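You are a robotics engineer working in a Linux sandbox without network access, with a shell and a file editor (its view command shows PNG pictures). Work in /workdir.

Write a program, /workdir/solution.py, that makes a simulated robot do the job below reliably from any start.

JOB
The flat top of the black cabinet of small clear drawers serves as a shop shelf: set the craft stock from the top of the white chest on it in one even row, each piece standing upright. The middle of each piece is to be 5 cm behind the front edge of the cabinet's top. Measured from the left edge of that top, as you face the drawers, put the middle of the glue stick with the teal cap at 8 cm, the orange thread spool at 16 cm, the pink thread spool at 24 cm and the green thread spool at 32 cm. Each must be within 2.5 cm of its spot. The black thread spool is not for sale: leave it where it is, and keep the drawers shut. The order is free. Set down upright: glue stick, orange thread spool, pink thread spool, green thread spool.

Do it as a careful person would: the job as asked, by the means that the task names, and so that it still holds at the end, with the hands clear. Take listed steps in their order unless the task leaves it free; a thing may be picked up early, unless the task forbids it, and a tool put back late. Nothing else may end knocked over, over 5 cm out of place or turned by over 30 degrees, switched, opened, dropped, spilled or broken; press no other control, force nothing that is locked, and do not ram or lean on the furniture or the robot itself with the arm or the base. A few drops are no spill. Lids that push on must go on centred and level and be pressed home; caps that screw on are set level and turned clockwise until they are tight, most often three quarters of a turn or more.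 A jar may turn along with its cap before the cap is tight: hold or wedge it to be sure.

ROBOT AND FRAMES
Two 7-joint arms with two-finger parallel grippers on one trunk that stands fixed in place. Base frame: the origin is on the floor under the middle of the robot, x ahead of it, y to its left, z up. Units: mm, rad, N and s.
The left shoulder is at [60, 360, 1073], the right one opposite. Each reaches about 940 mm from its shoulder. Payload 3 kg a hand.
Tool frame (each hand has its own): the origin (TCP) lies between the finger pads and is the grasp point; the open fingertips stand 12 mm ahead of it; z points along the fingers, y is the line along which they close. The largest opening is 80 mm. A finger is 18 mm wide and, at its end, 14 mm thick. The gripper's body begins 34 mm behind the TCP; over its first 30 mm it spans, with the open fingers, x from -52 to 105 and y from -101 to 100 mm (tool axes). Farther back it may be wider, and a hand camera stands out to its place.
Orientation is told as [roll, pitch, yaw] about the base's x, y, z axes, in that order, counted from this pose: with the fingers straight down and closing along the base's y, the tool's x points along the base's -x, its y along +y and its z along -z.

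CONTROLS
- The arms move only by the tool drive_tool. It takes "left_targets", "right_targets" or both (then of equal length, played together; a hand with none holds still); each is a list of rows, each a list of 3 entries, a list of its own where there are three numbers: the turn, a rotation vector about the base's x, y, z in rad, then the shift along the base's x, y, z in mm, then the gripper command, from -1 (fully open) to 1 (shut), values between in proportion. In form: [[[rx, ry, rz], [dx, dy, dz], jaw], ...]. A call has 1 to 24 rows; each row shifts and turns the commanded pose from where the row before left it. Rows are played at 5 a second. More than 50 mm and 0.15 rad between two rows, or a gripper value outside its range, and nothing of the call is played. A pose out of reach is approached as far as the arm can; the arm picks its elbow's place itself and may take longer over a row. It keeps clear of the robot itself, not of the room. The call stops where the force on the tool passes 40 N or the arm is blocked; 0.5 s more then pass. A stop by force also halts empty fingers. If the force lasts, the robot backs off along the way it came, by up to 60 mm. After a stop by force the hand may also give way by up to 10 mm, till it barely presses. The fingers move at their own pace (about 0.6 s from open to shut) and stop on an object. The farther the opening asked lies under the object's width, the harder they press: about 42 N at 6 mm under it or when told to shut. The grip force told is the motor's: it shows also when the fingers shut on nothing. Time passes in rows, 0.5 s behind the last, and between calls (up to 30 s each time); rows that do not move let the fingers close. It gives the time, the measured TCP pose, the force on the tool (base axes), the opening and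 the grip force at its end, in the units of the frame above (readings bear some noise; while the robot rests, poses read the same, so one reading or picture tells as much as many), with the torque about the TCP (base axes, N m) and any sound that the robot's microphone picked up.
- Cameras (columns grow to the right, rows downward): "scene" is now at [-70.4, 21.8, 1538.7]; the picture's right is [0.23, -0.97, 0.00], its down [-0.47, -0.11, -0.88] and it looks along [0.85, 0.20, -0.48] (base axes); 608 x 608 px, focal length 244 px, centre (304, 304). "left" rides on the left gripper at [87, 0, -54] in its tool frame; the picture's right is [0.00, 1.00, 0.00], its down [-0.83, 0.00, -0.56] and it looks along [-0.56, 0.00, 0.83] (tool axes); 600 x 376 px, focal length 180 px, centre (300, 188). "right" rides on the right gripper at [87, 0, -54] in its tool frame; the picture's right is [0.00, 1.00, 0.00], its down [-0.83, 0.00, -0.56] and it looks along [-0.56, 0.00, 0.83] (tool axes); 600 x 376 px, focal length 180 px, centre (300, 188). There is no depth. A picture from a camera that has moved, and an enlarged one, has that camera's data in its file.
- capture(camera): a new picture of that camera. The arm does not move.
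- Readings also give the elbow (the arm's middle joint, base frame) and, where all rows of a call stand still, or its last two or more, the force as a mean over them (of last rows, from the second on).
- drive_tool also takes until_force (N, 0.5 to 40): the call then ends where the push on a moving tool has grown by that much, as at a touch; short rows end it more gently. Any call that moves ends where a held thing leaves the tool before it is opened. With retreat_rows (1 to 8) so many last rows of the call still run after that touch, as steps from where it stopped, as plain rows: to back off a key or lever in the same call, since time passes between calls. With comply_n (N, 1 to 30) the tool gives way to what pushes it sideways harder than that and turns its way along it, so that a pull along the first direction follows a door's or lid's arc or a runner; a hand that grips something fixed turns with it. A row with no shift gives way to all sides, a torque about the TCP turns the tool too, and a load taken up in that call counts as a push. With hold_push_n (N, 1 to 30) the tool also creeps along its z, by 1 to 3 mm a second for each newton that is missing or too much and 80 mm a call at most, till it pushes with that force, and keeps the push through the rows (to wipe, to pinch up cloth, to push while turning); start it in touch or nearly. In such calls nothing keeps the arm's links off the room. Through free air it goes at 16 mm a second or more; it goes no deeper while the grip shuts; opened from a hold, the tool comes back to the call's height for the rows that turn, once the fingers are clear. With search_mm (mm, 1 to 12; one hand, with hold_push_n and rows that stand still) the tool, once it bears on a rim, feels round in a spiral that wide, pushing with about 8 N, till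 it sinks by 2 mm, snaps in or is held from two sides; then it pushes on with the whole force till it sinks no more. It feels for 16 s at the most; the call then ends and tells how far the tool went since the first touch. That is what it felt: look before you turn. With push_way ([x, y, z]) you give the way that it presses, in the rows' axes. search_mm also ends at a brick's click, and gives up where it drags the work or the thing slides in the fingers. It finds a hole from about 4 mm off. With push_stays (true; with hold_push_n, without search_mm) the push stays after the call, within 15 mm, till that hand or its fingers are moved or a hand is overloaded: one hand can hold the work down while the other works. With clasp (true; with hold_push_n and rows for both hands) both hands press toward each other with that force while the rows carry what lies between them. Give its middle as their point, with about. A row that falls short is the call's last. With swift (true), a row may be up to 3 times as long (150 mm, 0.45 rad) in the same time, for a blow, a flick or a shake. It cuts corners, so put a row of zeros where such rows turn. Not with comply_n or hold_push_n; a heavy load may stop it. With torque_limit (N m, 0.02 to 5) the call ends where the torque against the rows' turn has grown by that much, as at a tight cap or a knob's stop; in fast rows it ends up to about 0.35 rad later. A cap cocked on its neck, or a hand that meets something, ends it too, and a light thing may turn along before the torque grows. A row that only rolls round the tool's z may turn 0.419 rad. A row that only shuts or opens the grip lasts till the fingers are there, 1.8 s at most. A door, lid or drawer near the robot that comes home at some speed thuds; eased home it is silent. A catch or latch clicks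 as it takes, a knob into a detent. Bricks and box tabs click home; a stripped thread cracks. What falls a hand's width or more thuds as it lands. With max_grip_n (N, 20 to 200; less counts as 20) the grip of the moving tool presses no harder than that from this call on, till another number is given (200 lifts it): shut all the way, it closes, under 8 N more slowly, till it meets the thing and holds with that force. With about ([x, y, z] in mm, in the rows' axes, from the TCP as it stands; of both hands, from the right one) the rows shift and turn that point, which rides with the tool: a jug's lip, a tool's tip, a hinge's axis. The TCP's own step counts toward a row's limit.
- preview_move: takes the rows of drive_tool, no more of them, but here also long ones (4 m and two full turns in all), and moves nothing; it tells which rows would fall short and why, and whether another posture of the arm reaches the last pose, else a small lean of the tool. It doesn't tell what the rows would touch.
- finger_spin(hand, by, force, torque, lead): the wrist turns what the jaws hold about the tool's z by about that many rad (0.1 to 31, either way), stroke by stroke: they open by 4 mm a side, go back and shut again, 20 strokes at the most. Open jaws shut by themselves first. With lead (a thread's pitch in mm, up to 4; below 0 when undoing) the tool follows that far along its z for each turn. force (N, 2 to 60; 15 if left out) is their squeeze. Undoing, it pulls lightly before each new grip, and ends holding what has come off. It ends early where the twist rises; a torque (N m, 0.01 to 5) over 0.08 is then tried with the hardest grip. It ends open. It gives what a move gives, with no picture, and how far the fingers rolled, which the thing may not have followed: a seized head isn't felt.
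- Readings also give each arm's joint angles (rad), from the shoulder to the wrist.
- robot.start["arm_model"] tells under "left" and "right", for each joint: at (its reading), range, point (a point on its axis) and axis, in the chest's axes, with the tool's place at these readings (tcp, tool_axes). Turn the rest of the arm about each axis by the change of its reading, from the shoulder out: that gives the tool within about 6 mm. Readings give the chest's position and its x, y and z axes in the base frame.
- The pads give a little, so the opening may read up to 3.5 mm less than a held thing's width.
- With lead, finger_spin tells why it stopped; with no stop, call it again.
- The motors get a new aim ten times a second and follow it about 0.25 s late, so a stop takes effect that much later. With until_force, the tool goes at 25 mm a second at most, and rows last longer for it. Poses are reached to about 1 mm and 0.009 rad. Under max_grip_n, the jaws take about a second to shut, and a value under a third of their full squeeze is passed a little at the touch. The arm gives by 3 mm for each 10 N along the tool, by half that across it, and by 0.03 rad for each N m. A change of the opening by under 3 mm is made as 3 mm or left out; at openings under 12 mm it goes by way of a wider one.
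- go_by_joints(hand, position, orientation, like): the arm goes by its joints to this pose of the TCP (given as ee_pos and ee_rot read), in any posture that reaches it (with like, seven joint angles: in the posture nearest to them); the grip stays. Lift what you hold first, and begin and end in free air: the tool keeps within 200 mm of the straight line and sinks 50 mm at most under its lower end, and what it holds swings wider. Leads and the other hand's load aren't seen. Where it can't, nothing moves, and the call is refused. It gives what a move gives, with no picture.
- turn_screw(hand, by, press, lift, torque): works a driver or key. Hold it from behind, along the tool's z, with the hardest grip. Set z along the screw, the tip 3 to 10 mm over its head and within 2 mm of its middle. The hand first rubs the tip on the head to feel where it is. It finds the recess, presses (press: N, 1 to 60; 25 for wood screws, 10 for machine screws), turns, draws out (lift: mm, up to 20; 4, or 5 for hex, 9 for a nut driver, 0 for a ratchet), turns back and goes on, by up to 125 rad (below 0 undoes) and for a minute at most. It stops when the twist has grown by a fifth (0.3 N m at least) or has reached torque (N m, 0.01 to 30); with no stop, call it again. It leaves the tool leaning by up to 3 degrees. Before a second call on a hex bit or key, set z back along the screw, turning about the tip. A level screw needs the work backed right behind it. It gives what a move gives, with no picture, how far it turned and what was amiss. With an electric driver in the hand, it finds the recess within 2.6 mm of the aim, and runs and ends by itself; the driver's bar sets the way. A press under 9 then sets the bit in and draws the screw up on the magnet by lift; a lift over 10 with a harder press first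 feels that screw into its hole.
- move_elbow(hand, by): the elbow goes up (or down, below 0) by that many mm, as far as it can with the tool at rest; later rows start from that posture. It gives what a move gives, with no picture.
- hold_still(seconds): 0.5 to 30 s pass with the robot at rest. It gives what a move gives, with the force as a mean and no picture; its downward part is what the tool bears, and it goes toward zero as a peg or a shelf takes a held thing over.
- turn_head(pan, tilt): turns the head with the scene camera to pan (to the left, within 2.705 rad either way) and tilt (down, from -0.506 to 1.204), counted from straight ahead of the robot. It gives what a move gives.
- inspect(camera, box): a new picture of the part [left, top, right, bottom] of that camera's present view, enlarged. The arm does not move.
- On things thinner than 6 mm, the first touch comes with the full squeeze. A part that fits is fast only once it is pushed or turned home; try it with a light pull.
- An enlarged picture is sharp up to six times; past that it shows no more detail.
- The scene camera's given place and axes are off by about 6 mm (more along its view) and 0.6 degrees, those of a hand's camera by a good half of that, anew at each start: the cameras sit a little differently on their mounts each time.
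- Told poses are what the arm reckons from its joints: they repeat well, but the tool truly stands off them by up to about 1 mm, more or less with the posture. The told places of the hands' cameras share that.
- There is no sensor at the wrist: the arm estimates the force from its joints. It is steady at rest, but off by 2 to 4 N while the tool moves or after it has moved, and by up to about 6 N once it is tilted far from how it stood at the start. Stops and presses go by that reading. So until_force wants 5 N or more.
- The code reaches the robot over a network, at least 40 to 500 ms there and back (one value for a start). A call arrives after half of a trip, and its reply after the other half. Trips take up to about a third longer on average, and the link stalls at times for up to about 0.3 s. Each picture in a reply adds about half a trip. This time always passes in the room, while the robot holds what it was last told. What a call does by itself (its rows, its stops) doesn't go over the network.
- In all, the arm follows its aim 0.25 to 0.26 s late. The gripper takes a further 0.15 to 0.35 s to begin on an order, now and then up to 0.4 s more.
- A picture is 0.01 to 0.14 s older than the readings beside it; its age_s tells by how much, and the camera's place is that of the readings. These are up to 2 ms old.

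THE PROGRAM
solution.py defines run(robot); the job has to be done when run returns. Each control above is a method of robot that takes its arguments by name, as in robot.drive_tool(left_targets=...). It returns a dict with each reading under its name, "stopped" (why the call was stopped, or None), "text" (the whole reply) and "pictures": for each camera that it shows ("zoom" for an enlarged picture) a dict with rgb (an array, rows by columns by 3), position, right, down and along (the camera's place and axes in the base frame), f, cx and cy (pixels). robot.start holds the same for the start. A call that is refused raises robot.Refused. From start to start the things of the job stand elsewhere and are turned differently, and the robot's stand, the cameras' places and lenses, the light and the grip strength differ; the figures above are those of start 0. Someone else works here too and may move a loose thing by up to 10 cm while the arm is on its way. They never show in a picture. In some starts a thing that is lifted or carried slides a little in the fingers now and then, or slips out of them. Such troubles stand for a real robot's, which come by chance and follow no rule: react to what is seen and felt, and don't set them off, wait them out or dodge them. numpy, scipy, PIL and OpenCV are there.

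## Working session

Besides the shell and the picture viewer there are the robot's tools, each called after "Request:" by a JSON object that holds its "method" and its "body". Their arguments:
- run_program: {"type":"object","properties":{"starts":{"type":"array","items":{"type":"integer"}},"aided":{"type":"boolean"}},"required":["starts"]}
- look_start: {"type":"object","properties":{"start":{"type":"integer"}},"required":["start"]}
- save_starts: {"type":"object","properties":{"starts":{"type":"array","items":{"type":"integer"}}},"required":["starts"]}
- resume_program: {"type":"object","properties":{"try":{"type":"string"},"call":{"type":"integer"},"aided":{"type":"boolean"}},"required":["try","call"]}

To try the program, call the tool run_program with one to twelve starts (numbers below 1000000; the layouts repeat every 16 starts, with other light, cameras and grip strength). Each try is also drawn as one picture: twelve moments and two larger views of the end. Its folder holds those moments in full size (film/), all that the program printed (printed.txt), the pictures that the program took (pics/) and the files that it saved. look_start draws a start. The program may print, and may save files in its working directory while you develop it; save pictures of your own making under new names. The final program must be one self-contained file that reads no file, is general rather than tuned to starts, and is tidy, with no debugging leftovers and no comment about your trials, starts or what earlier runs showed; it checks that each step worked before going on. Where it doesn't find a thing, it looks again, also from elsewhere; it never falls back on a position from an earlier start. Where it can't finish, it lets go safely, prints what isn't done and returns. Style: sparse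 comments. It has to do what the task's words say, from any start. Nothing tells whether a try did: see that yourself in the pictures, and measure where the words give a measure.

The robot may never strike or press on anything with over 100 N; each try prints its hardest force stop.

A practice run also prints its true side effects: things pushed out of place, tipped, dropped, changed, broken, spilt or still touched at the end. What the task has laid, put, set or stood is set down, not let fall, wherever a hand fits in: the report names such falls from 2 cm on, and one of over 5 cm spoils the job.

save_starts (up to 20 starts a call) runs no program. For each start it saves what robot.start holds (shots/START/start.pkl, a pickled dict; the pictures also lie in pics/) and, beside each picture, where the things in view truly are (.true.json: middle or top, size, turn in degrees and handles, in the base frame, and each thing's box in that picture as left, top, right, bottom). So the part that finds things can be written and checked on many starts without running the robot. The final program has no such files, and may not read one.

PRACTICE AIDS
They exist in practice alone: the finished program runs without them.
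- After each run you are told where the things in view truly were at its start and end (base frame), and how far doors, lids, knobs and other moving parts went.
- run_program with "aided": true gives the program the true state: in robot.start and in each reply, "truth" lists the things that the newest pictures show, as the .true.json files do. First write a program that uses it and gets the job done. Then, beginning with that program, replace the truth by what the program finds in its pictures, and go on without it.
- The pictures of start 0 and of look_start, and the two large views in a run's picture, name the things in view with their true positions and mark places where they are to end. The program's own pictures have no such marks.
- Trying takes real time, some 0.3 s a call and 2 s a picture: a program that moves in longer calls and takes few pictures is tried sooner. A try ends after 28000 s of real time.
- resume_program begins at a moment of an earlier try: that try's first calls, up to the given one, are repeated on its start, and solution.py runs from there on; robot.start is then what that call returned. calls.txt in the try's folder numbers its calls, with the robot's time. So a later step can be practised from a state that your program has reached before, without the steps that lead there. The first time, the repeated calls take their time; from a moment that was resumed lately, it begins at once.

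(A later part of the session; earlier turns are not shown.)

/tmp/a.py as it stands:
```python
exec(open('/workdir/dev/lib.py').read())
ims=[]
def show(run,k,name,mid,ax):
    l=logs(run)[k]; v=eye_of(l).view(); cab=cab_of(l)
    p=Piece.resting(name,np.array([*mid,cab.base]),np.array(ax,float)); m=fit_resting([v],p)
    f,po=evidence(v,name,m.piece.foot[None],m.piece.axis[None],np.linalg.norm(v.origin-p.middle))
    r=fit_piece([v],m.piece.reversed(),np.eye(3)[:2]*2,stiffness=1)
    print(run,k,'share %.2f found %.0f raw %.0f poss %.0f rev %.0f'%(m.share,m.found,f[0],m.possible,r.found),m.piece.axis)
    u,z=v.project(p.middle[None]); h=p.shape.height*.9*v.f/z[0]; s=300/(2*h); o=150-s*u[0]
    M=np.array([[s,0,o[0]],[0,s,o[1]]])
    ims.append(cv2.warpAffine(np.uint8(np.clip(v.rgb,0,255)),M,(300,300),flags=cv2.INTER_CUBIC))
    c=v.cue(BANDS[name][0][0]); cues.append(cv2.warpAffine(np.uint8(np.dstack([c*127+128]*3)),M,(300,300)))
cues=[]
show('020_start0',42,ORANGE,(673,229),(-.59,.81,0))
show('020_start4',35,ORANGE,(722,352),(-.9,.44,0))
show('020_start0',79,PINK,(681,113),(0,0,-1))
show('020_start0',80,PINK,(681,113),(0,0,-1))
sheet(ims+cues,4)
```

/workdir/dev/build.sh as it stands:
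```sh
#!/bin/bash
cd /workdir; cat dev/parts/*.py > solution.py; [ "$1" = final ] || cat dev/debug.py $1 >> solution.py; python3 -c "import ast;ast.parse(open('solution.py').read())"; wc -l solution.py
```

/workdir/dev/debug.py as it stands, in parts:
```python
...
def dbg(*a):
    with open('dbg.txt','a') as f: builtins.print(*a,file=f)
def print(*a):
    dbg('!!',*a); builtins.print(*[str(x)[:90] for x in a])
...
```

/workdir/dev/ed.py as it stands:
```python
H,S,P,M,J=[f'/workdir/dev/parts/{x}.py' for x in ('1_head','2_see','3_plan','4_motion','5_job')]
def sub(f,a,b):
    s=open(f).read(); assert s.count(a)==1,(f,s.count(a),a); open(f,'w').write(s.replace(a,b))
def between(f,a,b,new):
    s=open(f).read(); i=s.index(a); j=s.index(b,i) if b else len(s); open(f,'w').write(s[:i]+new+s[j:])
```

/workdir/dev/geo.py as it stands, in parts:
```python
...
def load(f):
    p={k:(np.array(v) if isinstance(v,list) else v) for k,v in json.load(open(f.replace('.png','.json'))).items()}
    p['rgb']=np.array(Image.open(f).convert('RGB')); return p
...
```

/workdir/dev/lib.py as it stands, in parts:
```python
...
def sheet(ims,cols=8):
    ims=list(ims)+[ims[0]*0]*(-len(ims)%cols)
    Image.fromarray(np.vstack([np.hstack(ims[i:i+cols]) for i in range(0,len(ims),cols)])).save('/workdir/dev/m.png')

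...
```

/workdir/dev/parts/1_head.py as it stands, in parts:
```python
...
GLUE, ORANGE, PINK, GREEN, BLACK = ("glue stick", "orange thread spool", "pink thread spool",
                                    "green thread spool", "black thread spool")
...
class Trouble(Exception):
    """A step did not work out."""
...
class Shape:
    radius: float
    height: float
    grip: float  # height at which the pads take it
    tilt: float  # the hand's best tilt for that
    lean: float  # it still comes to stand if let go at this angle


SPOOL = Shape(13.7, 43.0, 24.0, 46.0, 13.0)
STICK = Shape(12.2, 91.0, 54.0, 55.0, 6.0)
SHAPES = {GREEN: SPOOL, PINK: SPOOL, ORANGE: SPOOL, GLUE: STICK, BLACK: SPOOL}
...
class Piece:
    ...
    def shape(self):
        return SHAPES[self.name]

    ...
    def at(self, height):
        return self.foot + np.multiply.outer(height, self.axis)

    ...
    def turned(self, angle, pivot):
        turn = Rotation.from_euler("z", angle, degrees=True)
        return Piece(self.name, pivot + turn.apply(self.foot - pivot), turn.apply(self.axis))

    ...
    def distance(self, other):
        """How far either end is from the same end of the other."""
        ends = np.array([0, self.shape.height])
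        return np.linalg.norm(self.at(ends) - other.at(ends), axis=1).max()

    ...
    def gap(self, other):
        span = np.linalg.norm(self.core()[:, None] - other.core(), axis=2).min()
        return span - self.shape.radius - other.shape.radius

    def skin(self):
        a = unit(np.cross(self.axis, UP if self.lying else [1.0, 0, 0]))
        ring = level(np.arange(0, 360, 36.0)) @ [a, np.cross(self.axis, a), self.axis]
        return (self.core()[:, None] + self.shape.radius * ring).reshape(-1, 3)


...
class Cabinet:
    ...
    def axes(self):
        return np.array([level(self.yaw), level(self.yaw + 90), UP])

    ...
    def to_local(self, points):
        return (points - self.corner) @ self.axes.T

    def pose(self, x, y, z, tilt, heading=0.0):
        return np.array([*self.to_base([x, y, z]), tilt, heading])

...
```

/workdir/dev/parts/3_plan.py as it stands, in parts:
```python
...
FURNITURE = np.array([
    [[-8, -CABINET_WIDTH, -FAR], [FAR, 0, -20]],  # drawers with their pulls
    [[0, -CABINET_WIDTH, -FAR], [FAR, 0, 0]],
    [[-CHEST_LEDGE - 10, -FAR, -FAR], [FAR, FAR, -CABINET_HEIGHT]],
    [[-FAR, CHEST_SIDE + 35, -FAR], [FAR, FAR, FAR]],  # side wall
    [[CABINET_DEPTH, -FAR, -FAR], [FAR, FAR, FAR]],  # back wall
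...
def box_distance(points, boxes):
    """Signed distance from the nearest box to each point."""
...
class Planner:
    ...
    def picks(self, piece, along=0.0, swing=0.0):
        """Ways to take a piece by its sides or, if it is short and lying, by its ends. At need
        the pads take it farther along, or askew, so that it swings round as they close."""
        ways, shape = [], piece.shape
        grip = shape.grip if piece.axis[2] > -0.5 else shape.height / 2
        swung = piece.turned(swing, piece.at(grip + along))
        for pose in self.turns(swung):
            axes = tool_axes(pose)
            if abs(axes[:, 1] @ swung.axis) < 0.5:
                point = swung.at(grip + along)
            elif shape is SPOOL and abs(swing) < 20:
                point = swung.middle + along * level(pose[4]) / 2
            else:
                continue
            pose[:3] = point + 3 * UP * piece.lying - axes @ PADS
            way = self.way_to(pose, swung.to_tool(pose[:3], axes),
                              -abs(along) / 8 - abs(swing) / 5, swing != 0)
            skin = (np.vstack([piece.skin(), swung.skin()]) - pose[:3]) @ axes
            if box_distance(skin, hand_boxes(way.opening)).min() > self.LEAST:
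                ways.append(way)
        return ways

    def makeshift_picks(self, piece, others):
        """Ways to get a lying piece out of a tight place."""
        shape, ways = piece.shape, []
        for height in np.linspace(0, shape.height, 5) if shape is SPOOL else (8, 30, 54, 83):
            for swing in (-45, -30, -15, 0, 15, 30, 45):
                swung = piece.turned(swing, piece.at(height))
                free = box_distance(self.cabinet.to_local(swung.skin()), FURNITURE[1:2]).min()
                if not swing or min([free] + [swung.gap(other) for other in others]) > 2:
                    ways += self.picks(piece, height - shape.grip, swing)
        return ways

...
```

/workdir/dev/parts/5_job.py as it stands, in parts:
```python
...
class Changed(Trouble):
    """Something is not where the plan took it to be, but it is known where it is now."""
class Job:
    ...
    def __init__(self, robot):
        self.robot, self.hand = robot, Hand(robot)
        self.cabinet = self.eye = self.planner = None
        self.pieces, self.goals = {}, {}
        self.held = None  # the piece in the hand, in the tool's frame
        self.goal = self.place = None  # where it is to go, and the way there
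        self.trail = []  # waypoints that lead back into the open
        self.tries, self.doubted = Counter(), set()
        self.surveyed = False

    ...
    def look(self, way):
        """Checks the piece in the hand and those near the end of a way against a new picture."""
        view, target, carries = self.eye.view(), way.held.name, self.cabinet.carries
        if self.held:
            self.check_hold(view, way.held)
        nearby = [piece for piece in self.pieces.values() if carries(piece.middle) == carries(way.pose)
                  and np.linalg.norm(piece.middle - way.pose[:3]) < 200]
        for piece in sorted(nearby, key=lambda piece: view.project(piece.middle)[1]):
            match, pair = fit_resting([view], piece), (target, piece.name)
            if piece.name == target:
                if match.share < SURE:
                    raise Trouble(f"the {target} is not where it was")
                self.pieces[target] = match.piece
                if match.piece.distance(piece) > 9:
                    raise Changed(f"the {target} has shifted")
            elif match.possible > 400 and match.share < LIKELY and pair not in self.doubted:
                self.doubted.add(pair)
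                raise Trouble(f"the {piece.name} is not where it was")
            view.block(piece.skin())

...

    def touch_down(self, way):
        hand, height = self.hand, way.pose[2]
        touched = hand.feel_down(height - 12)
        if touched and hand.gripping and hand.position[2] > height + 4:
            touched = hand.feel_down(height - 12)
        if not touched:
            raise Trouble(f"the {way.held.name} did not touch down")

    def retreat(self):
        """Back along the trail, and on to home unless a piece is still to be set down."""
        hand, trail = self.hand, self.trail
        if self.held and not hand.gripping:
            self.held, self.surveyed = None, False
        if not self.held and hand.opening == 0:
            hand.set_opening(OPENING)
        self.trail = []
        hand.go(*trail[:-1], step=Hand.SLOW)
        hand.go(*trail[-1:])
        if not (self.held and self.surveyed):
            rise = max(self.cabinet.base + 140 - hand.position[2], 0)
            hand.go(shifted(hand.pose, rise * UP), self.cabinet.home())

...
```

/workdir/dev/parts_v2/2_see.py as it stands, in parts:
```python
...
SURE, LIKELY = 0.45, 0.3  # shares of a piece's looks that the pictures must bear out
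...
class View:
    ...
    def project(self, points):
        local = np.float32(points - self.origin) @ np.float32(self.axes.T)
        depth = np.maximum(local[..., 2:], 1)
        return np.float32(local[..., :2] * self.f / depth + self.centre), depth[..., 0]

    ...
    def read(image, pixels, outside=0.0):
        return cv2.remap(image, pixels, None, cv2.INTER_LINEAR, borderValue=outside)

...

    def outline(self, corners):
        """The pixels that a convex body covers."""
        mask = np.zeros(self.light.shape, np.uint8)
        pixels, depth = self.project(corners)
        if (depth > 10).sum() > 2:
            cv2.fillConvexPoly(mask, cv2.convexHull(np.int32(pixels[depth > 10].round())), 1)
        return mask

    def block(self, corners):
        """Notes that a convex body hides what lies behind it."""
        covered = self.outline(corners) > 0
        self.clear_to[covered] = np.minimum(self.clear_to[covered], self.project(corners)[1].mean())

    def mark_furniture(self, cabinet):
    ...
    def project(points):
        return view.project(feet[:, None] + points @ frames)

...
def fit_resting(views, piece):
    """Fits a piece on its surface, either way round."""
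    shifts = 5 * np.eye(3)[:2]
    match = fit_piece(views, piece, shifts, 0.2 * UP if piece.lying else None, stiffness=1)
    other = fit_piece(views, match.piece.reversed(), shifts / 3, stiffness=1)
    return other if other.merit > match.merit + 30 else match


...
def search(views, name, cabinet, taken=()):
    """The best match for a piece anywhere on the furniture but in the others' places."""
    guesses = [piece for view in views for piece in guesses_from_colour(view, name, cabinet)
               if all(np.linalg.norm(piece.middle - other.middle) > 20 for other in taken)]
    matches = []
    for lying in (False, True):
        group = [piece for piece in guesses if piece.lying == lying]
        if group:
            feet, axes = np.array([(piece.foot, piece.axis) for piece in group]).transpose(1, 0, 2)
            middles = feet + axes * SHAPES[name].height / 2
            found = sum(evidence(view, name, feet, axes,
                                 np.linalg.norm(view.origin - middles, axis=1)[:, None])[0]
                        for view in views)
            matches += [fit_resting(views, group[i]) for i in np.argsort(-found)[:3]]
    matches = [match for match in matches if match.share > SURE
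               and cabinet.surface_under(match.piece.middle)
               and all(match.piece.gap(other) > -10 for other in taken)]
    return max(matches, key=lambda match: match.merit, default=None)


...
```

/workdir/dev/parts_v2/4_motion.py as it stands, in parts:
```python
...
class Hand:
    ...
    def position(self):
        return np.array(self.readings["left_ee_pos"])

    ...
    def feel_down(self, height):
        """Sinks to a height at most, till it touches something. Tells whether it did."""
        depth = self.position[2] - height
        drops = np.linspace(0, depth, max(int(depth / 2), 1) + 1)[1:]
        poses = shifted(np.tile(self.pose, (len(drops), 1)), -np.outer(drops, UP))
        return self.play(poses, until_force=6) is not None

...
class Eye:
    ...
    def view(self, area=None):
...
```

View /workdir/dev/m.png

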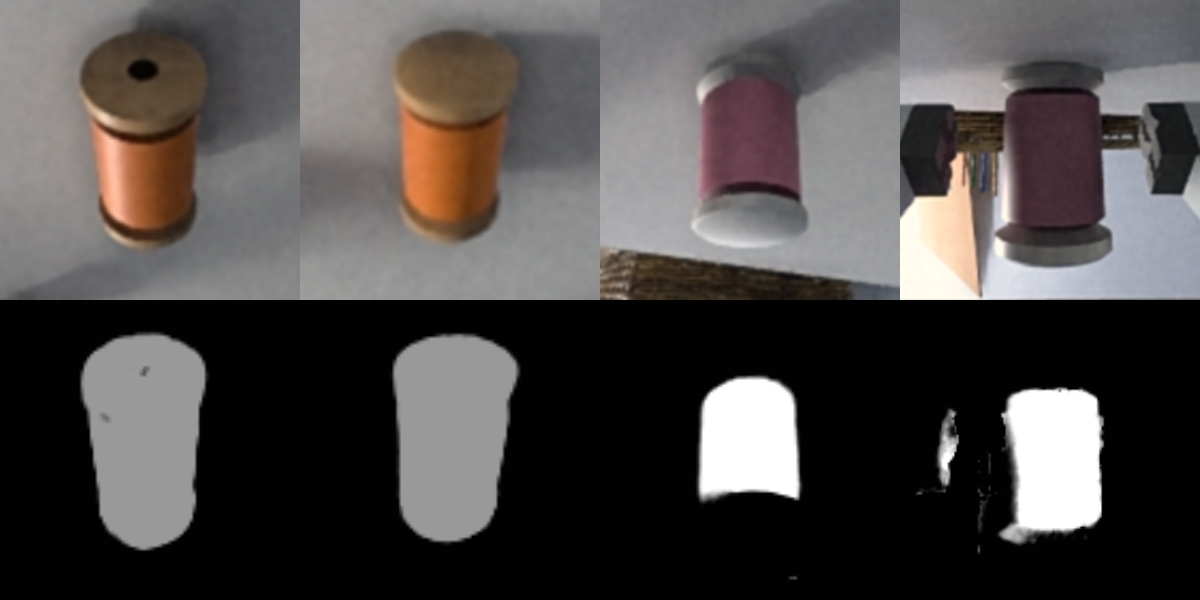

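```bash
cd /workdir && cat > /tmp/e.py <<'E'
import sys; sys.path.insert(0,'/workdir/dev')
from ed import *
between(S,"    def outline(self","    def block(self",'''    def outline(self, corners):
        """The pixels that a convex body covers, of which a part may lie behind the camera."""
        mask = np.zeros(self.light.shape, np.uint8)
        ahead = (corners - self.origin) @ self.axes[2] - 10
        front, behind = corners[ahead > 0], corners[ahead <= 0]
        if len(front):
            share = ahead[ahead > 0] / (ahead[ahead > 0] - ahead[ahead <= 0, None])
            cuts = front + share[..., None] * (behind[:, None] - front)
            pixels = self.project(np.vstack([front, *cuts]))[0]
            cv2.fillConvexPoly(mask, cv2.convexHull(np.int32(pixels.round())), 1)
        return mask

''')
sub(S,"return other if other.merit > match.merit + 30 else match","return other if other.found > match.found + 40 else match")
sub(S,'''    for lying in (False, True):
        group = [piece for piece in guesses if piece.lying == lying]
''','''    for rise, count in ((1, 2), (0, 3), (-1, 1)):
        group = [piece for piece in guesses if piece.axis[2] == rise]
''')
sub(S,"np.argsort(-found)[:3]]","np.argsort(-found)[:count]]")
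between(P,"        shape, ways = piece.shape, []\n        for height in np.linspace","        return ways\n\n    def places",'''        shape, ways = piece.shape, []
        for height, most in shape.makeshift:
            for swing in range(-most, most + 1, 15):
                swung = piece.turned(swing, piece.at(height))
                free = box_distance(self.cabinet.to_local(swung.skin()), FURNITURE[1:2]).min()
                if not swing or min([free] + [swung.gap(other) for other in others]) > 2:
                    ways += self.picks(piece, height - shape.grip, swing)
''')
sub(H,'''    lean: float  # it still comes to stand if let go at this angle
''','''    lean: float  # it still comes to stand if let go at this angle
    makeshift: tuple  # other heights to take it at when it lies, and by how much askew at most
''')
sub(H,"46.0, 13.0)","46.0, 13.0, ((4, 15), (21.5, 30), (39, 15)))")
sub(H,"55.0, 6.0)","55.0, 6.0, ((12, 30), (30, 45), (54, 45), (79, 30)))")
between(J,"    def touch_down","    def retreat",'''    def touch_down(self, way):
        """Lowers the piece till it rests. A touch well above its place is tried again."""
        hand, height = self.hand, way.pose[2]
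        touched = hand.feel_down(height - 30)
        if touched and hand.gripping and hand.position[2] > height + 4:
            touched = hand.feel_down(height - 30)
        if not touched:
            raise Trouble(f"the {way.held.name} did not touch down")

''')
E
python3 /tmp/e.py; python3 /tmp/a.py; cat dev/t3.py
```

```text
020_start0 42 share 0.80 found 1161 raw 1161 poss 1447 rev 984 [-0.6  0.8  0. ]
020_start4 35 share 0.84 found 1081 raw 1079 poss 1283 rev 982 [ 0.9 -0.5 -0. ]
020_start0 79 share 0.90 found 685 raw 685 poss 760 rev 635 [ 0.  0. -1.]
020_start0 80 share 0.94 found 665 raw 665 poss 707 rev 689 [ 0.  0. -1.]
exec(open('/workdir/dev/lib.py').read())
import re
from multiprocessing import Pool
# every look of a run: local fits of all true standing pieces, and in-hand fits
def named(l,s):
    """true pieces by name, from the start's layout or the row"""
    cab=cab_of(l); out={}
    homes={n:np.array(p) for n,p in zip(NAMES,LAY[s%16][1:])}; homes[BLACK]=np.array(LAY[s%16][0])+[-305,-220]
    for t in l['truth']:
        c=np.array(t['centre'])
        if t['tilt']>2: continue
        for n in SHAPES:
            if (n==GLUE)!=(t['name']=='glue stick'): continue
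            h=41 if n==GLUE else 21
            if abs(c[2]-h-820)<2 and np.linalg.norm(c[:2]-homes[n])<25: out[n]=Piece(n,np.array([*c[:2],cab.corner[2]-300]))
            if n in ROW and abs(c[2]-h-1120)<2 and np.linalg.norm(c[:2]-cab.spot(n)[:2])<25: out[n]=Piece(n,np.array([*c[:2],cab.corner[2]]))
    return out
def one(run):
    s=start_of(run); targets={}; R=[]
    for line in open(f'/workdir/runs/{run}/dbg.txt'):
        m=re.match(r'  look#(\d+) .*?w[\d.]+ (\w\w\w) ',line)
        if m: targets[int(m[1])]=([n for n in SHAPES if n.startswith(m[2])][0],'held' in line)
    for l in logs(run):
        if l['k'] not in targets or not l['truth']: continue
        n,held=targets[l['k']]; e=eye_of(l); v=e.view(); P=named(l,s); pos,A=e.hand.position,e.hand.axes
        if held:
            P.pop(n,None); t=min(l['truth'],key=lambda t:np.linalg.norm(np.array(t['centre'])-pos))
            true=Piece(n,np.array(t['centre'])-(41.5 if n==GLUE else 21.5)*UP)
            f=e.in_hand(v,true.to_tool(pos,A))
            if t['tilt']<2: R.append(('held',n,run,l['k'],None if f is None else angle_between(f.axis,true.axis@A),None if f is None else f.distance(true.to_tool(pos,A))))
            v.block(true.skin())
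        for p in sorted(P.values(),key=lambda p:v.project(p.middle)[1]):
            if e.cabinet.carries(p.middle)!=e.cabinet.carries(pos): continue
            m=fit_resting([v],p); R.append(('target' if p.name==n else 'other',p.name,run,l['k'],m.share,m.possible,m.piece.distance(p))); v.block(p.skin())
    return R
if __name__=='__main__':
    R=sum(Pool(2).map(one,[r.split('/')[-1] for r in sorted(glob.glob('/workdir/runs/'+sys.argv[1]+'_*'))]),[])
    for n in SHAPES:
        h=[r[4:] for r in R if r[:2]==('held',n)]; t=[r[4:] for r in R if r[:2]==('target',n)]; o=[r[4:] for r in R if r[:2]==('other',n) and r[5]>400]
        print(n,'held',len(h),h and np.max(np.array(h,float),0),'target',len(t),t and (np.percentile(np.array(t)[:,0]*100,[0,5,50]),np.max(np.array(t)[:,2]).round(1)),'other',len(o),o and np.percentile(np.array(o)[:,0]*100,[0,5,50]))
    for r in R:
        if r[0]=='target' and (r[4]<.55 or r[6]>5) or r[0]=='other' and r[5]>400 and r[4]<.3: print(r[:4],np.round(r[4:],2)*[100,1,1])
```

```bash
cd /workdir && for r in 0 2; do grep -B1 '!! the black' runs/020_start$r/dbg.txt | cut -c1-80; done; cat > /tmp/b.py <<'E'
exec(open('/tmp/a.py').read().split("show('020")[0])
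import re
def kof(run,msg):
    L=open(f'/workdir/runs/{run}/dbg.txt').read().split('\n'); i=[k for k,x in enumerate(L) if msg in x][0]; return int(re.search(r'look#(\d+)',L[i-1])[1])
show('020_start0',kof('020_start0','!! the black'),BLACK,(638,-3),(0,0,1))
show('020_start2',kof('020_start2','!! the black'),BLACK,(638,-53),(0,0,1))
show('020_start4',39,GREEN,(746,95),(-.26,-.97,0))
sheet(ims+cues,3)
E
python3 /tmp/b.py; grep -h -m1 survey runs/020_start[02]/dbg.txt | grep -o 'bla.*'
```

```text
  look#74 t602 [682. 114. 963. -35. 120.] w51.9 pin [680.2 112.6 840.7] [  -0.  
!! the black thread spool is not where it was
  look#42 t298 [642.  56. 959. -35.  81.] w52.1 gre [643.6  52.6 833.5] [17. 99.
!! the black thread spool is not where it was
020_start0 74 share 0.46 found 631 raw 693 poss 1383 rev 946 [-0. -0. -1.]
020_start2 42 share -0.42 found -547 raw -541 poss 1294 rev -528 [0. 0. 1.]
020_start4 39 share 0.23 found 123 raw 123 poss 538 rev -27 [-0.2 -1.   0. ]
bla [613.   29.8 840.7] [  0.   0. 100.] |
bla [589.  -22.2 841.3] [  0.   0. 100.] |
```

View /workdir/dev/m.png

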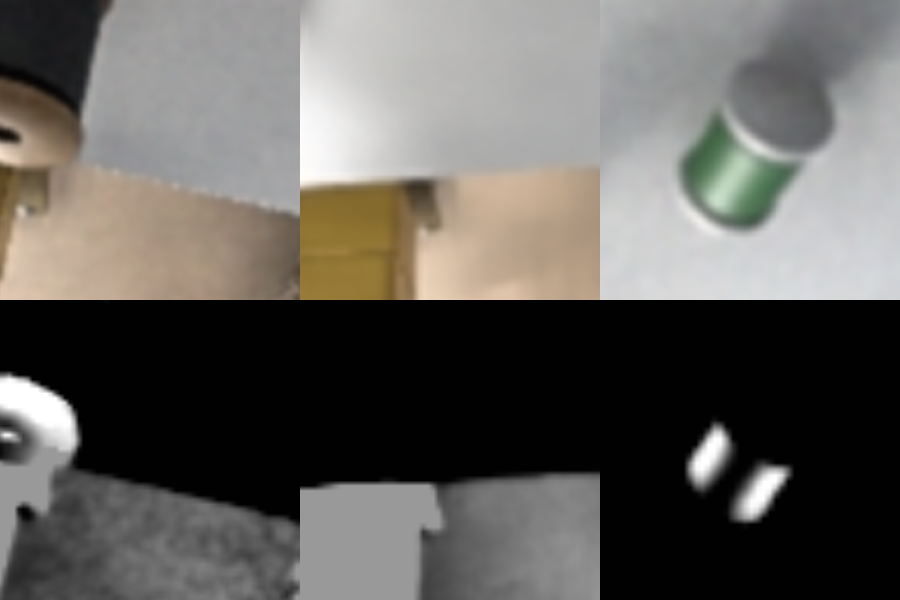

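```bash
cd /workdir && cat > /tmp/e.py <<'E'
import sys; sys.path.insert(0,'/workdir/dev')
from ed import *
between(J,"            match, pair = fit_resting","            view.block(piece.skin())",'''            match, pair = fit_resting([view], piece), (target, piece.name)
            if piece.name == target and match.share > SURE:
                self.pieces[target] = match.piece
                if match.piece.distance(piece) > 9:
                    raise Changed(f"the {target} has shifted")
            elif piece.name == target or match.possible > 400 and match.share < LIKELY:
                # Glare can fool one view every time, so the surveys have the last word.
                self.doubts[pair] += 1
                if self.doubts[pair] <= 2:
                    raise Trouble(f"the {piece.name} is not where it was")
''')
sub(J,"self.tries, self.doubted = Counter(), set()","self.tries, self.doubts = Counter(), Counter()")
E
python3 /tmp/e.py; dev/build.sh dev/x_drop.py
cat > dev/brief.sh <<'E'
#!/bin/bash
# brief.sh NNN [v] : events of a batch
for d in /workdir/runs/$1_start*; do echo "== $(basename $d)"; awk -v V=$2 '/^move/{m=$2; if(V&&$0!~/ (35|40|45|50|55|60)\. .* 11[0-9][0-9]\.[0-9 ] +(35|40|45|50|55|60)\./ || V&&$0~/ 8[34][0-9]\.[0-9 ] +-/)print substr($0,1,140)} /STOP|weak/{print m, substr($0,1,62), substr($0,index($0,"["),36)} /LIES/{k=$2 $3 $4 $5; if(!s[k]++)print} /joints differ|DROP/{print substr($0,1,130)} /^!!/{if($0!~/on purpose|stopped on its/)print substr($0,1,80)}' $d/dbg.txt | sed 's/  */ /g; s/ thread spool//; s/\.[0-9]* / /g; s/\.[0-9]*\]/]/g'; done
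E
```

```text
1389 solution.py
```

Request:
{"method": "run_program", "body": {"starts": [0,4,5,8], "aided": true}}

```text
start 0: the program ran to its end; ended at 434 s after 217 calls; force stops 0; side effects: thread spool tipped; thread spool on the floor; picture: runs/021_start0/film.png
truly, at the start (base frame, mm): glue stick middle [621.0, 410.0, 861.0], turned -90.0 degrees; button cabinet top top [908.0, 250.0, 1120.0], turned -90.0 degrees; thread spool middle [591.0, 336.0, 841.0], turned -107.0 degrees; thread spool middle [573.0, 175.0, 841.0], turned 176.0 degrees; thread spool middle [734.0, 119.0, 841.0], turned -27.0 degrees
truly, at the end (base frame, mm): glue stick middle [877.0, 368.0, 1161.0], turned -129.0 degrees; button cabinet top top [908.0, 250.0, 1120.0], turned -90.0 degrees; thread spool middle [568.0, 441.0, 14.0], turned 54.0 degrees; thread spool middle [878.0, 209.0, 1141.0], turned 70.0 degrees; thread spool middle [879.0, 128.0, 1141.0], turned 28.0 degrees; glue stick cap middle [877.0, 368.0, 1200.0], turned -129.0 degrees; top second button cabinet drawer middle [903.0, 298.0, 1068.0], slid to 0.0 (shut 0.0, open 125.0); top third button cabinet drawer middle [903.0, 201.0, 1068.0], slid to 0.0 (shut 0.0, open 125.0); top left button cabinet drawer middle [903.0, 395.0, 1068.0], slid to 0.0 (shut 0.0, open 125.0); second second button cabinet drawer middle [903.0, 298.0, 995.0], slid to 0.0 (shut 0.0, open 125.0); second third button cabinet drawer middle [903.0, 201.0, 995.0], slid to 0.0 (shut 0.0, open 125.0); top right button cabinet drawer middle [903.0, 104.0, 1068.0], slid to 0.0 (shut 0.0, open 125.0); second left button cabinet drawer middle [903.0, 395.0, 995.0], slid to 0.0 (shut 0.0, open 125.0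); second right button cabinet drawer middle [903.0, 104.0, 995.0], slid to 0.0 (shut 0.0, open 125.0); third second button cabinet drawer middle [903.0, 298.0, 922.0], slid to 0.0 (shut 0.0, open 125.0); third third button cabinet drawer middle [903.0, 201.0, 922.0], slid to 0.0 (shut 0.0, open 125.0)
truly, parts that move: pattern book front half turns from 0 (shut) to 180 (open) degrees: -0 at the start, -0 to -0 on the way, -0 at the end; top third button cabinet drawer slides from 0 (shut) to 125 (open) mm: 0 at the start, 0 to 0 on the way, 0 at the end; top second button cabinet drawer slides from 0 (shut) to 125 (open) mm: 0 at the start, 0 to 0 on the way, 0 at the end; top left button cabinet drawer slides from 0 (shut) to 125 (open) mm: 0 at the start, 0 to 0 on the way, 0 at the end; top right button cabinet drawer slides from 0 (shut) to 125 (open) mm: 0 at the start, 0 to 0 on the way, 0 at the end; second second button cabinet drawer slides from 0 (shut) to 125 (open) mm: 0 at the start, 0 to 0 on the way, 0 at the end; second third button cabinet drawer slides from 0 (shut) to 125 (open) mm: 0 at the start, 0 to 0 on the way, 0 at the end; second left button cabinet drawer slides from 0 (shut) to 125 (open) mm: 0 at the start, 0 to 0 on the way, 0 at the end
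dropped on purpose
dropped on purpose
dropped on purpose
Not done: the orange thread spool was not found.

start 4: the program ran to its end; ended at 276 s after 146 calls; force stops 0; side effects: thread spool tipped; thread spool tipped; thread spool tipped; thread spool was dropped, not set down; thread spool was dropped, not set down; thread spool was dropped, not set down; picture: runs/021_start4/film.png
truly, at the start (base frame, mm): glue stick middle [684.0, 410.0, 861.0], turned -90.0 degrees; button cabinet top top [908.0, 250.0, 1120.0], turned -90.0 degrees; thread spool middle [709.0, 357.0, 841.0], turned 90.0 degrees; thread spool middle [647.0, 189.0, 841.0], turned -180.0 degrees; thread spool middle [675.0, 116.0, 841.0], turned 14.0 degrees; part-used ball of yarn middle [820.0, 40.0, 1561.0], turned 50.0 degrees
truly, at the end (base frame, mm): glue stick middle [876.0, 370.0, 1161.0], turned -92.0 degrees; button cabinet top top [908.0, 250.0, 1120.0], turned -90.0 degrees; thread spool middle [766.0, 447.0, 834.0], turned -5.0 degrees; thread spool middle [585.0, 113.0, 834.0], turned -63.0 degrees; thread spool middle [756.0, 153.0, 834.0], turned -12.0 degrees; glue stick cap middle [876.0, 370.0, 1200.0], turned -92.0 degrees; top second button cabinet drawer middle [903.0, 298.0, 1068.0], slid to 0.0 (shut 0.0, open 125.0); top third button cabinet drawer middle [903.0, 201.0, 1068.0], slid to 0.0 (shut 0.0, open 125.0); top left button cabinet drawer middle [903.0, 395.0, 1068.0], slid to 0.0 (shut 0.0, open 125.0); second second button cabinet drawer middle [903.0, 298.0, 995.0], slid to 0.0 (shut 0.0, open 125.0); second third button cabinet drawer middle [903.0, 201.0, 995.0], slid to 0.0 (shut 0.0, open 125.0); top right button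 cabinet drawer middle [903.0, 104.0, 1068.0], slid to 0.0 (shut 0.0, open 125.0); second left button cabinet drawer middle [903.0, 395.0, 995.0], slid to 0.0 (shut 0.0, open 125.0); second right button cabinet drawer middle [903.0, 104.0, 995.0], slid to 0.0 (shut 0.0, open 125.0); third second button cabinet drawer middle [903.0, 298.0, 922.0], slid to 0.0 (shut 0.0, open 125.0); third third button cabinet drawer middle [903.0, 201.0, 922.0], slid to 0.0 (shut 0.0, open 125.0)
truly, parts that move: pattern book front half turns from 0 (shut) to 180 (open) degrees: -0 at the start, -0 to -0 on the way, -0 at the end; top second button cabinet drawer slides from 0 (shut) to 125 (open) mm: 0 at the start, 0 to 0 on the way, 0 at the end; top third button cabinet drawer slides from 0 (shut) to 125 (open) mm: 0 at the start, 0 to 0 on the way, 0 at the end; top left button cabinet drawer slides from 0 (shut) to 125 (open) mm: 0 at the start, 0 to 0 on the way, 0 at the end; top right button cabinet drawer slides from 0 (shut) to 125 (open) mm: 0 at the start, 0 to 0 on the way, 0 at the end; second second button cabinet drawer slides from 0 (shut) to 125 (open) mm: 0 at the start, 0 to 0 on the way, 0 at the end; second third button cabinet drawer slides from 0 (shut) to 125 (open) mm: 0 at the start, 0 to 0 on the way, 0 at the end; second left button cabinet drawer slides from 0 (shut) to 125 (open) mm: 0 at the start, 0 to 0 on the way, 0 at the end
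dropped on purpose
dropped on purpose
dropped on purpose
dropped on purpose
Not done: the green thread spool is not standing in its place.
Not done: the pink thread spool is not standing in its place.
Not done: the orange thread spool is not standing in its place.

start 5: the program ran to its end; ended at 420 s after 250 calls; force stops 0; side effects: thread spool tipped; thread spool on the floor; thread spool was dropped, not set down; picture: runs/021_start5/film.png
truly, at the start (base frame, mm): glue stick middle [667.0, 360.0, 861.0], turned -90.0 degrees; button cabinet top top [908.0, 200.0, 1120.0], turned -90.0 degrees; thread spool middle [717.0, 322.0, 841.0], turned 167.0 degrees; thread spool middle [681.0, 168.0, 841.0], turned -13.0 degrees; thread spool middle [589.0, 55.0, 841.0], turned 117.0 degrees; knitting pattern book middle [875.0, 200.0, 1543.0], turned -90.0 degrees; pattern book front half middle [875.0, 200.0, 1549.0], turned to -0.0 degrees (shut 0.0, open 180.0)
truly, at the end (base frame, mm): glue stick middle [880.0, 318.0, 1161.0], turned -167.0 degrees; button cabinet top top [908.0, 200.0, 1120.0], turned -90.0 degrees; thread spool middle [879.0, 239.0, 1141.0], turned 137.0 degrees; thread spool middle [877.0, 158.0, 1141.0], turned -78.0 degrees; glue stick cap middle [880.0, 318.0, 1200.0], turned -167.0 degrees; top second button cabinet drawer middle [903.0, 249.0, 1068.0], slid to 0.0 (shut 0.0, open 125.0); top third button cabinet drawer middle [903.0, 152.0, 1068.0], slid to 0.0 (shut 0.0, open 125.0); top left button cabinet drawer middle [903.0, 346.0, 1068.0], slid to 0.0 (shut 0.0, open 125.0); second second button cabinet drawer middle [903.0, 249.0, 995.0], slid to 0.0 (shut 0.0, open 125.0); second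 third button cabinet drawer middle [903.0, 152.0, 995.0], slid to 0.0 (shut 0.0, open 125.0); top right button cabinet drawer middle [903.0, 55.0, 1068.0], slid to 0.0 (shut 0.0, open 125.0); second left button cabinet drawer middle [903.0, 346.0, 995.0], slid to 0.0 (shut 0.0, open 125.0); second right button cabinet drawer middle [903.0, 55.0, 995.0], slid to 0.0 (shut 0.0, open 125.0); third second button cabinet drawer middle [903.0, 249.0, 922.0], slid to 0.0 (shut 0.0, open 125.0); third third button cabinet drawer middle [903.0, 152.0, 922.0], slid to 0.0 (shut 0.0, open 125.0); third left button cabinet drawer middle [903.0, 346.0, 922.0], slid to 0.0 (shut 0.0, open 125.0)
truly, parts that move: pattern book front half turns from 0 (shut) to 180 (open) degrees: -0 at the start, -0 to -0 on the way, -0 at the end; top second button cabinet drawer slides from 0 (shut) to 125 (open) mm: 0 at the start, 0 to 0 on the way, 0 at the end; top third button cabinet drawer slides from 0 (shut) to 125 (open) mm: 0 at the start, 0 to 0 on the way, 0 at the end; top left button cabinet drawer slides from 0 (shut) to 125 (open) mm: 0 at the start, 0 to 0 on the way, 0 at the end; second second button cabinet drawer slides from 0 (shut) to 125 (open) mm: 0 at the start, 0 to 0 on the way, 0 at the end; top right button cabinet drawer slides from 0 (shut) to 125 (open) mm: 0 at the start, 0 to 0 on the way, 0 at the end; second third button cabinet drawer slides from 0 (shut) to 125 (open) mm: 0 at the start, 0 to 0 on the way, 0 at the end; second left button cabinet drawer slides from 0 (shut) to 125 (open) mm: 0 at the start, 0 to 0 on the way, 0 at the end
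dropped on purpose
dropped on purpose
dropped on purpose
dropped on purpose
the pink thread spool slid in the fingers
Not done: the green thread spool was not found.

start 8: the program ran to its end; ended at 739 s after 358 calls; force stops 0; side effects: glue tipped; thread spool tipped; thread spool tipped; glue was dropped, not set down; thread spool was dropped, not set down; thread spool was let fall 5 cm into its place; picture: runs/021_start8/film.png
truly, at the start (base frame, mm): glue stick middle [722.0, 410.0, 861.0], turned -90.0 degrees; button cabinet top top [958.0, 250.0, 1120.0], turned -90.0 degrees; thread spool middle [736.0, 346.0, 841.0], turned 165.0 degrees; thread spool middle [627.0, 166.0, 841.0], turned -138.0 degrees; thread spool middle [833.0, 88.0, 841.0], turned -40.0 degrees
truly, at the end (base frame, mm): glue stick middle [834.0, 358.0, 833.0], turned -122.0 degrees; button cabinet top top [958.0, 250.0, 1120.0], turned -90.0 degrees; thread spool middle [928.0, 291.0, 1141.0], turned -102.0 degrees; thread spool middle [681.0, 185.0, 834.0], turned -80.0 degrees; thread spool middle [675.0, 310.0, 834.0], turned -102.0 degrees; top second button cabinet drawer middle [953.0, 299.0, 1068.0], slid to 0.0 (shut 0.0, open 125.0); top third button cabinet drawer middle [953.0, 202.0, 1068.0], slid to 0.0 (shut 0.0, open 125.0); top left button cabinet drawer middle [953.0, 396.0, 1068.0], slid to 0.0 (shut 0.0, open 125.0); second second button cabinet drawer middle [953.0, 299.0, 995.0], slid to 0.0 (shut 0.0, open 125.0); second third button cabinet drawer middle [953.0, 202.0, 995.0], slid to 0.0 (shut 0.0, open 125.0); top right button cabinet drawer middle [953.0, 105.0, 1068.0], slid to 0.0 (shut 0.0, open 125.0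); second left button cabinet drawer middle [953.0, 396.0, 995.0], slid to 0.0 (shut 0.0, open 125.0); second right button cabinet drawer middle [953.0, 105.0, 995.0], slid to 0.0 (shut 0.0, open 125.0); third second button cabinet drawer middle [953.0, 299.0, 922.0], slid to 0.0 (shut 0.0, open 125.0); third third button cabinet drawer middle [953.0, 202.0, 922.0], slid to 0.0 (shut 0.0, open 125.0); glue stick cap middle [802.0, 379.0, 833.0], turned -122.0 degrees
truly, parts that move: pattern book front half turns from 0 (shut) to 180 (open) degrees: -0 at the start, -0 to -0 on the way, -0 at the end; top second button cabinet drawer slides from 0 (shut) to 125 (open) mm: 0 at the start, 0 to 0 on the way, 0 at the end; top third button cabinet drawer slides from 0 (shut) to 125 (open) mm: 0 at the start, 0 to 0 on the way, 0 at the end; top left button cabinet drawer slides from 0 (shut) to 125 (open) mm: 0 at the start, 0 to 0 on the way, 0 at the end; top right button cabinet drawer slides from 0 (shut) to 125 (open) mm: 0 at the start, 0 to 0 on the way, 0 at the end; second second button cabinet drawer slides from 0 (shut) to 125 (open) mm: 0 at the start, 0 to 0 on the way, 0 at the end; second third button cabinet drawer slides from 0 (shut) to 125 (open) mm: 0 at the start, 0 to 0 on the way, 0 at the end; second left button cabinet drawer slides from 0 (shut) to 125 (open) mm: 0 at the start, 0 to 0 on the way, 0 at the end
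dropped on purpose
dropped on purpose
dropped on purpose
dropped on purpose
the orange thread spool is not where it was
the orange thread spool is not where it was
the pink thread spool has shifted
the pink thread spool has shifted
the pink thread spool has shifted
the pink thread spool has shifted
the pink thread spool has shifted
the pink thread spool has shifted
the pink thread spool has shifted
the pink thread spool has shifted
the green thread spool has shifted
the green thread spool has shifted
the green thread spool has shifted
the green thread spool has shifted
the green thread spool has shifted
the green thread spool has shifted
the green thread spool has shifted
the green thread spool has shifted
Not done: the green thread spool is not standing in its place.
Not done: the pink thread spool is not standing in its place.
Not done: the glue stick is not standing in its place.
```

```bash
cd /workdir && dev/brief.sh 021 v
```

```text
== 021_start0
DROP gre [ -76 -320 84] [ 45 -14]
LIES thr [ -75 -356 15] 90 | seen gre [ -74 -357] -86 z-0
DROP pin [-210 -221 264] [44 13]
LIES thr [-257 -4 -805] 90 | seen
LIES thr [-126 -200 15] 90 | seen pin [-126 -199] -147 z0
DROP glu [-205 -39 178] [55 59]
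move pink room 7 15 [698 245 838 -30 212] [ 873 208 1144 60 7] t236
move green room 6 10 [755 90 838 -35 184 ] [668 254 838 0 90 ] t294
move green room 7 15 [663 259 838 -30 179] [ 874 129 1144 60 0 ] t342
move none t400
move none t432
!! Not done: the orange was not found.
== 021_start4
DROP pin [ -75 -240 151] [45 -7]
LIES thr [-243 -335 13] 90 | seen pin [-244 -335] -154 z0
DROP gre [ -75 -320 95] [ 35 -15]
LIES thr [ -71 -296 13] 90 | seen gre [ -72 -295] 78 z-0
DROP ora [ -75 -160 147] [45 -7]
LIES thr [-59 -3 13] 90 | seen ora [-62 -2] -95 z0
DROP glu [-137 -43 90] [54 42]
 joints differ [-0 -0 0 2 0 0 -3] [-1 0 2 2 -0 0 -2] [ 656 268 1180 30 -0]
move none t252
move none t268
!! Not done: the green is not standing in its place.
!! Not done: the pink is not standing in its place.
!! Not done: the orange is not standing in its place.
== 021_start5
DROP gre [ -75 -319 162] [ 45 -22]
LIES thr [-1925 -982 -804] 90 | seen
LIES thr [-2075 -1013 -804] 90 | seen
DROP pin [ -75 -239 126] [ 45 -15]
LIES thr [-103 -364 16] 90 | seen pin [-103 -366] 76 z-0
DROP glu [-156 -45 121] [54 42]
DROP ora [ -93 -121 51] [45 22]
 joints differ [-1 0 1 2 -0 0 -2] [-0 -0 1 2 0 0 -3 ] [ 658 219 1178 29 0]
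move pink room 8 11 [724 33 837 20 -12] [668 210 837 0 90 ] t304
move pink room 6 14 [665 211 837 -35 178] [ 873 158 1143 55 7] t340
!! the pink slid in the fingers
move none t393
move none t420
!! Not done: the green was not found.
== 021_start8
DROP pin [-120 -250 77] [45 -5]
LIES thr [-195 -265 11] 90 | seen pin [-196 -263] -170 z0
DROP gre [ -75 -319 108] [ 50 -15]
LIES thr [ -81 -331 11] 90 | seen gre [ -82 -329] -108 z-0
DROP ora [-114 -140 113] [44 10]
LIES thr [-93 -94 11] 90 | seen ora [-94 -94] 68 z-0
DROP glu [-75 -81 134] [60 30]
LIES glu [-41 -93 10] 90 | seen glu [-46 -89] 149 z0
LIES thr [-238 -87 11] 90 | seen ora [-239 -86] 89 z0
move orange room 6 11 [636 367 842 -35 89] [ 920 288 1148 55 30 ] t191
!! the orange is not where it was
move orange room 6 14 [636 368 842 -35 89] [ 920 289 1148 55 15 ] t228
!! the orange is not where it was
move orange room 6 14 [636 367 842 -35 89] [ 920 289 1148 55 15 ] t267
move pink room 7 10 [676 186 842 -40 188] [ 920 211 1149 50 0 ] t311
!! the pink has shifted
move pink room 7 14 [689 187 842 -35 190] [ 920 211 1148 55 0 ] t338
!! the pink has shifted
move pink room 7 14 [676 184 842 -40 191] [ 920 211 1149 50 0 ] t359
!! the pink has shifted
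move pink room 7 14 [687 189 842 -35 194] [ 920 210 1148 55 7] t386
!! the pink has shifted
move pink room 7 14 [676 184 842 -40 191 ] [ 920 211 1149 50 0 ] t408
!! the pink has shifted
move pink room 7 12 [686 188 842 -35 194 ] [ 920 210 1148 55 7] t436
!! the pink has shifted
move pink room 7 14 [676 184 842 -40 191] [ 920 211 1149 50 0 ] t458
!! the pink has shifted
move pink room 7 11 [689 188 842 -35 192] [ 920 210 1148 55 7] t486
!! the pink has shifted
move green room 7 10 [794 123 842 -30 178] [675 317 841 0 90 ] t508
!! the green has shifted
move green room 7 14 [669 315 842 -40 165] [ 921 131 1149 50 -7] t554
!! the green has shifted
move green room 7 14 [684 308 842 -35 166] [ 920 131 1148 55 -7] t581
!! the green has shifted
move green room 7 14 [668 311 842 -45 169] [ 921 131 1149 45 -7] t601
!! the green has shifted
move green room 7 14 [677 311 842 -40 172] [ 921 131 1149 50 -7] t628
!! the green has shifted
move green room 7 14 [668 311 842 -40 166] [ 921 131 1149 50 -7] t648
!! the green has shifted
move green room 7 14 [684 309 842 -40 170] [ 921 131 1149 50 -7] t674
!! the green has shifted
move green room 7 14 [669 311 842 -40 168] [ 921 131 1149 50 -7] t694
!! the green has shifted
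move none t719
LIES thr [-200 -140 11] 90 | seen gre [-201 -138] 164 z0
move none t732
!! Not done: the green is not standing in its place.
!! Not done: the pink is not standing in its place.
!! Not done: the glue stick is not standing in its place.
```

```bash
cd /workdir && sed -n '/move pink/,/move glue/p' runs/021_start0/dbg.txt | head -14 | cut -c1-190; python3 - <<'E'
import json
L=json.load(open('/workdir/runs/021_start0/log.json'))
for k,l in enumerate(L[10:18]):
    print(k+10,round(l['clock']),[round(x) for x in l['pose']],[([round(x) for x in t['centre']],t.get('tilt')) for t in l['truth'] if t['name'][0]=='t'])
E
grep 'joints differ' runs/02[01]*/dbg.txt | cut -c1-150; sed -n '/move pink thread spool room 7 10/,+12p' runs/021_start8/dbg.txt | cut -c1-180; head -3 runs/021_start0/calls.txt
```

```text
move pink thread spool room 14 14 [571.6 173.6 845.3  45.   30. ] [ 876.7  209.4 1145.3   45.    -7.5] t81
  look#10 t92 [572. 174. 965.  45.  30.] w51.9 pin [573.  175.2 840.7] [  0.   0. 100.] true [573.0, 175.0, 841.0] tilt 0 intool [-87.3  -0.8  88.1]
  look#11 t94 [571. 174. 906.  45.  30.] w51.9 pin [572.8 174.5 840.7] [  0.   0. 100.] true [573.0, 175.0, 841.0] tilt 0 intool [-44.4  -0.3  47.8]
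  look#12 t97 [571. 174. 845.  45.  30.] w51.9 pin [572.9 175.  840.7] [  0.   0. 100.] true [573.0, 175.0, 841.0] tilt 0 intool [-1.3  0.1  4.7]
  route [-258. -271. -154.] [-170. -180.   60.] [-170. -180.   60.] [ -75. -240.   42.]
DROP pin [-210. -221.  264.] [44.9 13.3]
!! dropped on purpose
survey gre [756.8  90.8 832.9] [   6. -100.   -0.] | pin [702.3 247.2 832.9] [-83. -55.   0.] | glu [619.9 411.2 864.7] [  0.   0. 100.] | bla [612.6  29.9 840.7] [  0.   0. 100.] |
LIES thr [-257.   -4. -805.] 90 | seen
LIES thr [-126. -200.   15.] 90 | seen pin [-126. -199.] -147 z0
LIES thr [ -75. -356.   15.] 90 | seen gre [ -74. -357.] -87 z-0
move glue stick room 18 18 [618.6 409.1 874.9  55.   60. ] [ 874.1  369.1 1174.9   55.     0. ] t141
move pink thread spool room 7 15 [698.7 245.3 838.5 -30.  212.4] [ 873.2  208.4 1144.7   60.     7.5] t236
  look#33 t251 [699. 245. 959. -30. 212.] w51.9 pin [702.9 246.3 832.9] [-83. -56.   0.] true [702.0, 247.0, 834.0] tilt 90 intool [ 59.8   0.  109.8]
10 92 [572, 174, 965, 45, 30] [([591, 336, 841], 0), ([573, 175, 841], 0), ([755, 91, 834], 90), ([611, 30, 841], 0)]
11 94 [571, 174, 906, 45, 30] [([591, 336, 841], 0), ([573, 175, 841], 0), ([755, 91, 834], 90), ([611, 30, 841], 0)]
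12 97 [571, 174, 845, 45, 30] [([591, 336, 841], 0), ([573, 175, 841], 0), ([755, 91, 834], 90), ([611, 30, 841], 0)]
13 112 [636, 386, 1059, 24, 0] [([568, 441, 14], 90), ([702, 247, 834], 90), ([755, 91, 834], 90)]
14 116 [640, 105, 1059, 24, 0] [([568, 441, 14], 90), ([702, 247, 834], 90), ([755, 91, 834], 90), ([611, 30, 841], 0)]
15 122 [738, 247, 1249, 55, 0] [([568, 441, 14], 90), ([702, 247, 834], 90), ([755, 91, 834], 90)]
16 132 [736, 442, 1249, 55, 0] [([568, 441, 14], 90), ([702, 247, 834], 90), ([755, 91, 834], 90)]
17 137 [742, 17, 1249, 55, 0] [([568, 441, 14], 90), ([702, 247, 834], 90), ([755, 91, 834], 90)]
runs/020_start2/dbg.txt:  joints differ [-1.6 -0.3  2.1  2.   0.1  0.6 -2.7] [-0.5  0.3  1.1  2.  -0.8  0.8 -2.1] [ 636.7   60.9 1060.1   23.9    0.1]
runs/021_start4/dbg.txt:  joints differ [-0.8 -0.2  0.9  2.1  0.2  0.6 -3.1] [-1.7  0.4  2.   2.1 -0.7  0.8 -2.5] [ 656.5  268.8 1180.6   30.2   -0.1]
runs/021_start5/dbg.txt:  joints differ [-1.6  0.3  1.9  2.  -0.6  0.8 -2.5] [-0.9 -0.2  1.1  2.1  0.1  0.7 -3. ] [ 658.6  219.5 1178.6   29.9    0.1]
move pink thread spool room 7 10 [676.9 186.4 842.2 -40.  188.6] [ 920.6  211.2 1149.1   50.     0. ] t311
  look#47 t322 [677. 186. 963. -40. 188.] w51.8 pin [680.9 185.1 836.9] [-98. -19.   0.] true [681.0, 185.0, 834.0] tilt 90 intool [ 80.1  -1.5 101.1]
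  look#48 t324 [676. 185. 902. -40. 188.] w51.8 pin [676.8 184.9 836.9] [-98. -20.   0.] true [681.0, 185.0, 834.0] tilt 90 intool [39.4 -0.8 55.1]
  look#49 t326 [673. 184. 842. -40. 189.] w51.8 pin [693.6 188.6 836.9] [-98. -18.   0.] true [681.0, 185.0, 834.0] tilt 90 intool [-0.6 -0.2 11.3]
!! the pink thread spool has shifted
move pink thread spool room 7 14 [689.5 187.9 842.3 -35.  190.2] [ 920.5  211.2 1148.9   55.     0. ] t338
  look#50 t350 [689. 187. 963. -35. 191.] w51.8 pin [680.8 185.1 836.9] [-98. -20.   0.] true [681.0, 185.0, 834.0] tilt 90 intool [ 81.   -0.8 100.5]
!! the pink thread spool has shifted
move pink thread spool room 7 14 [676.4 184.2 842.2 -40.  191.5] [ 920.6  211.2 1149.1   50.     0. ] t359
  look#51 t370 [677. 184. 962. -40. 191.] w51.8 pin [680.5 185.2 836.9] [-98. -20.   0.] true [681.0, 185.0, 834.0] tilt 90 intool [ 78.9   0.4 100.7]
  look#52 t372 [675. 184. 902. -40. 191.] w51.8 pin [677.5 184.3 836.9] [-98. -18.   0.] true [681.0, 185.0, 834.0] tilt 90 intool [39.2 -0.5 56. ]
  look#53 t374 [674. 184. 842. -40. 192.] w51.8 pin [691.5 190.3 836.9] [-97. -26.   0.] true [681.0, 185.0, 834.0] tilt 90 intool [-0.4 -0.3 11.3]
!! the pink thread spool has shifted
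1 3.5 s drive_tool
2 3.8 s capture
3 8.7 s drive_tool
```

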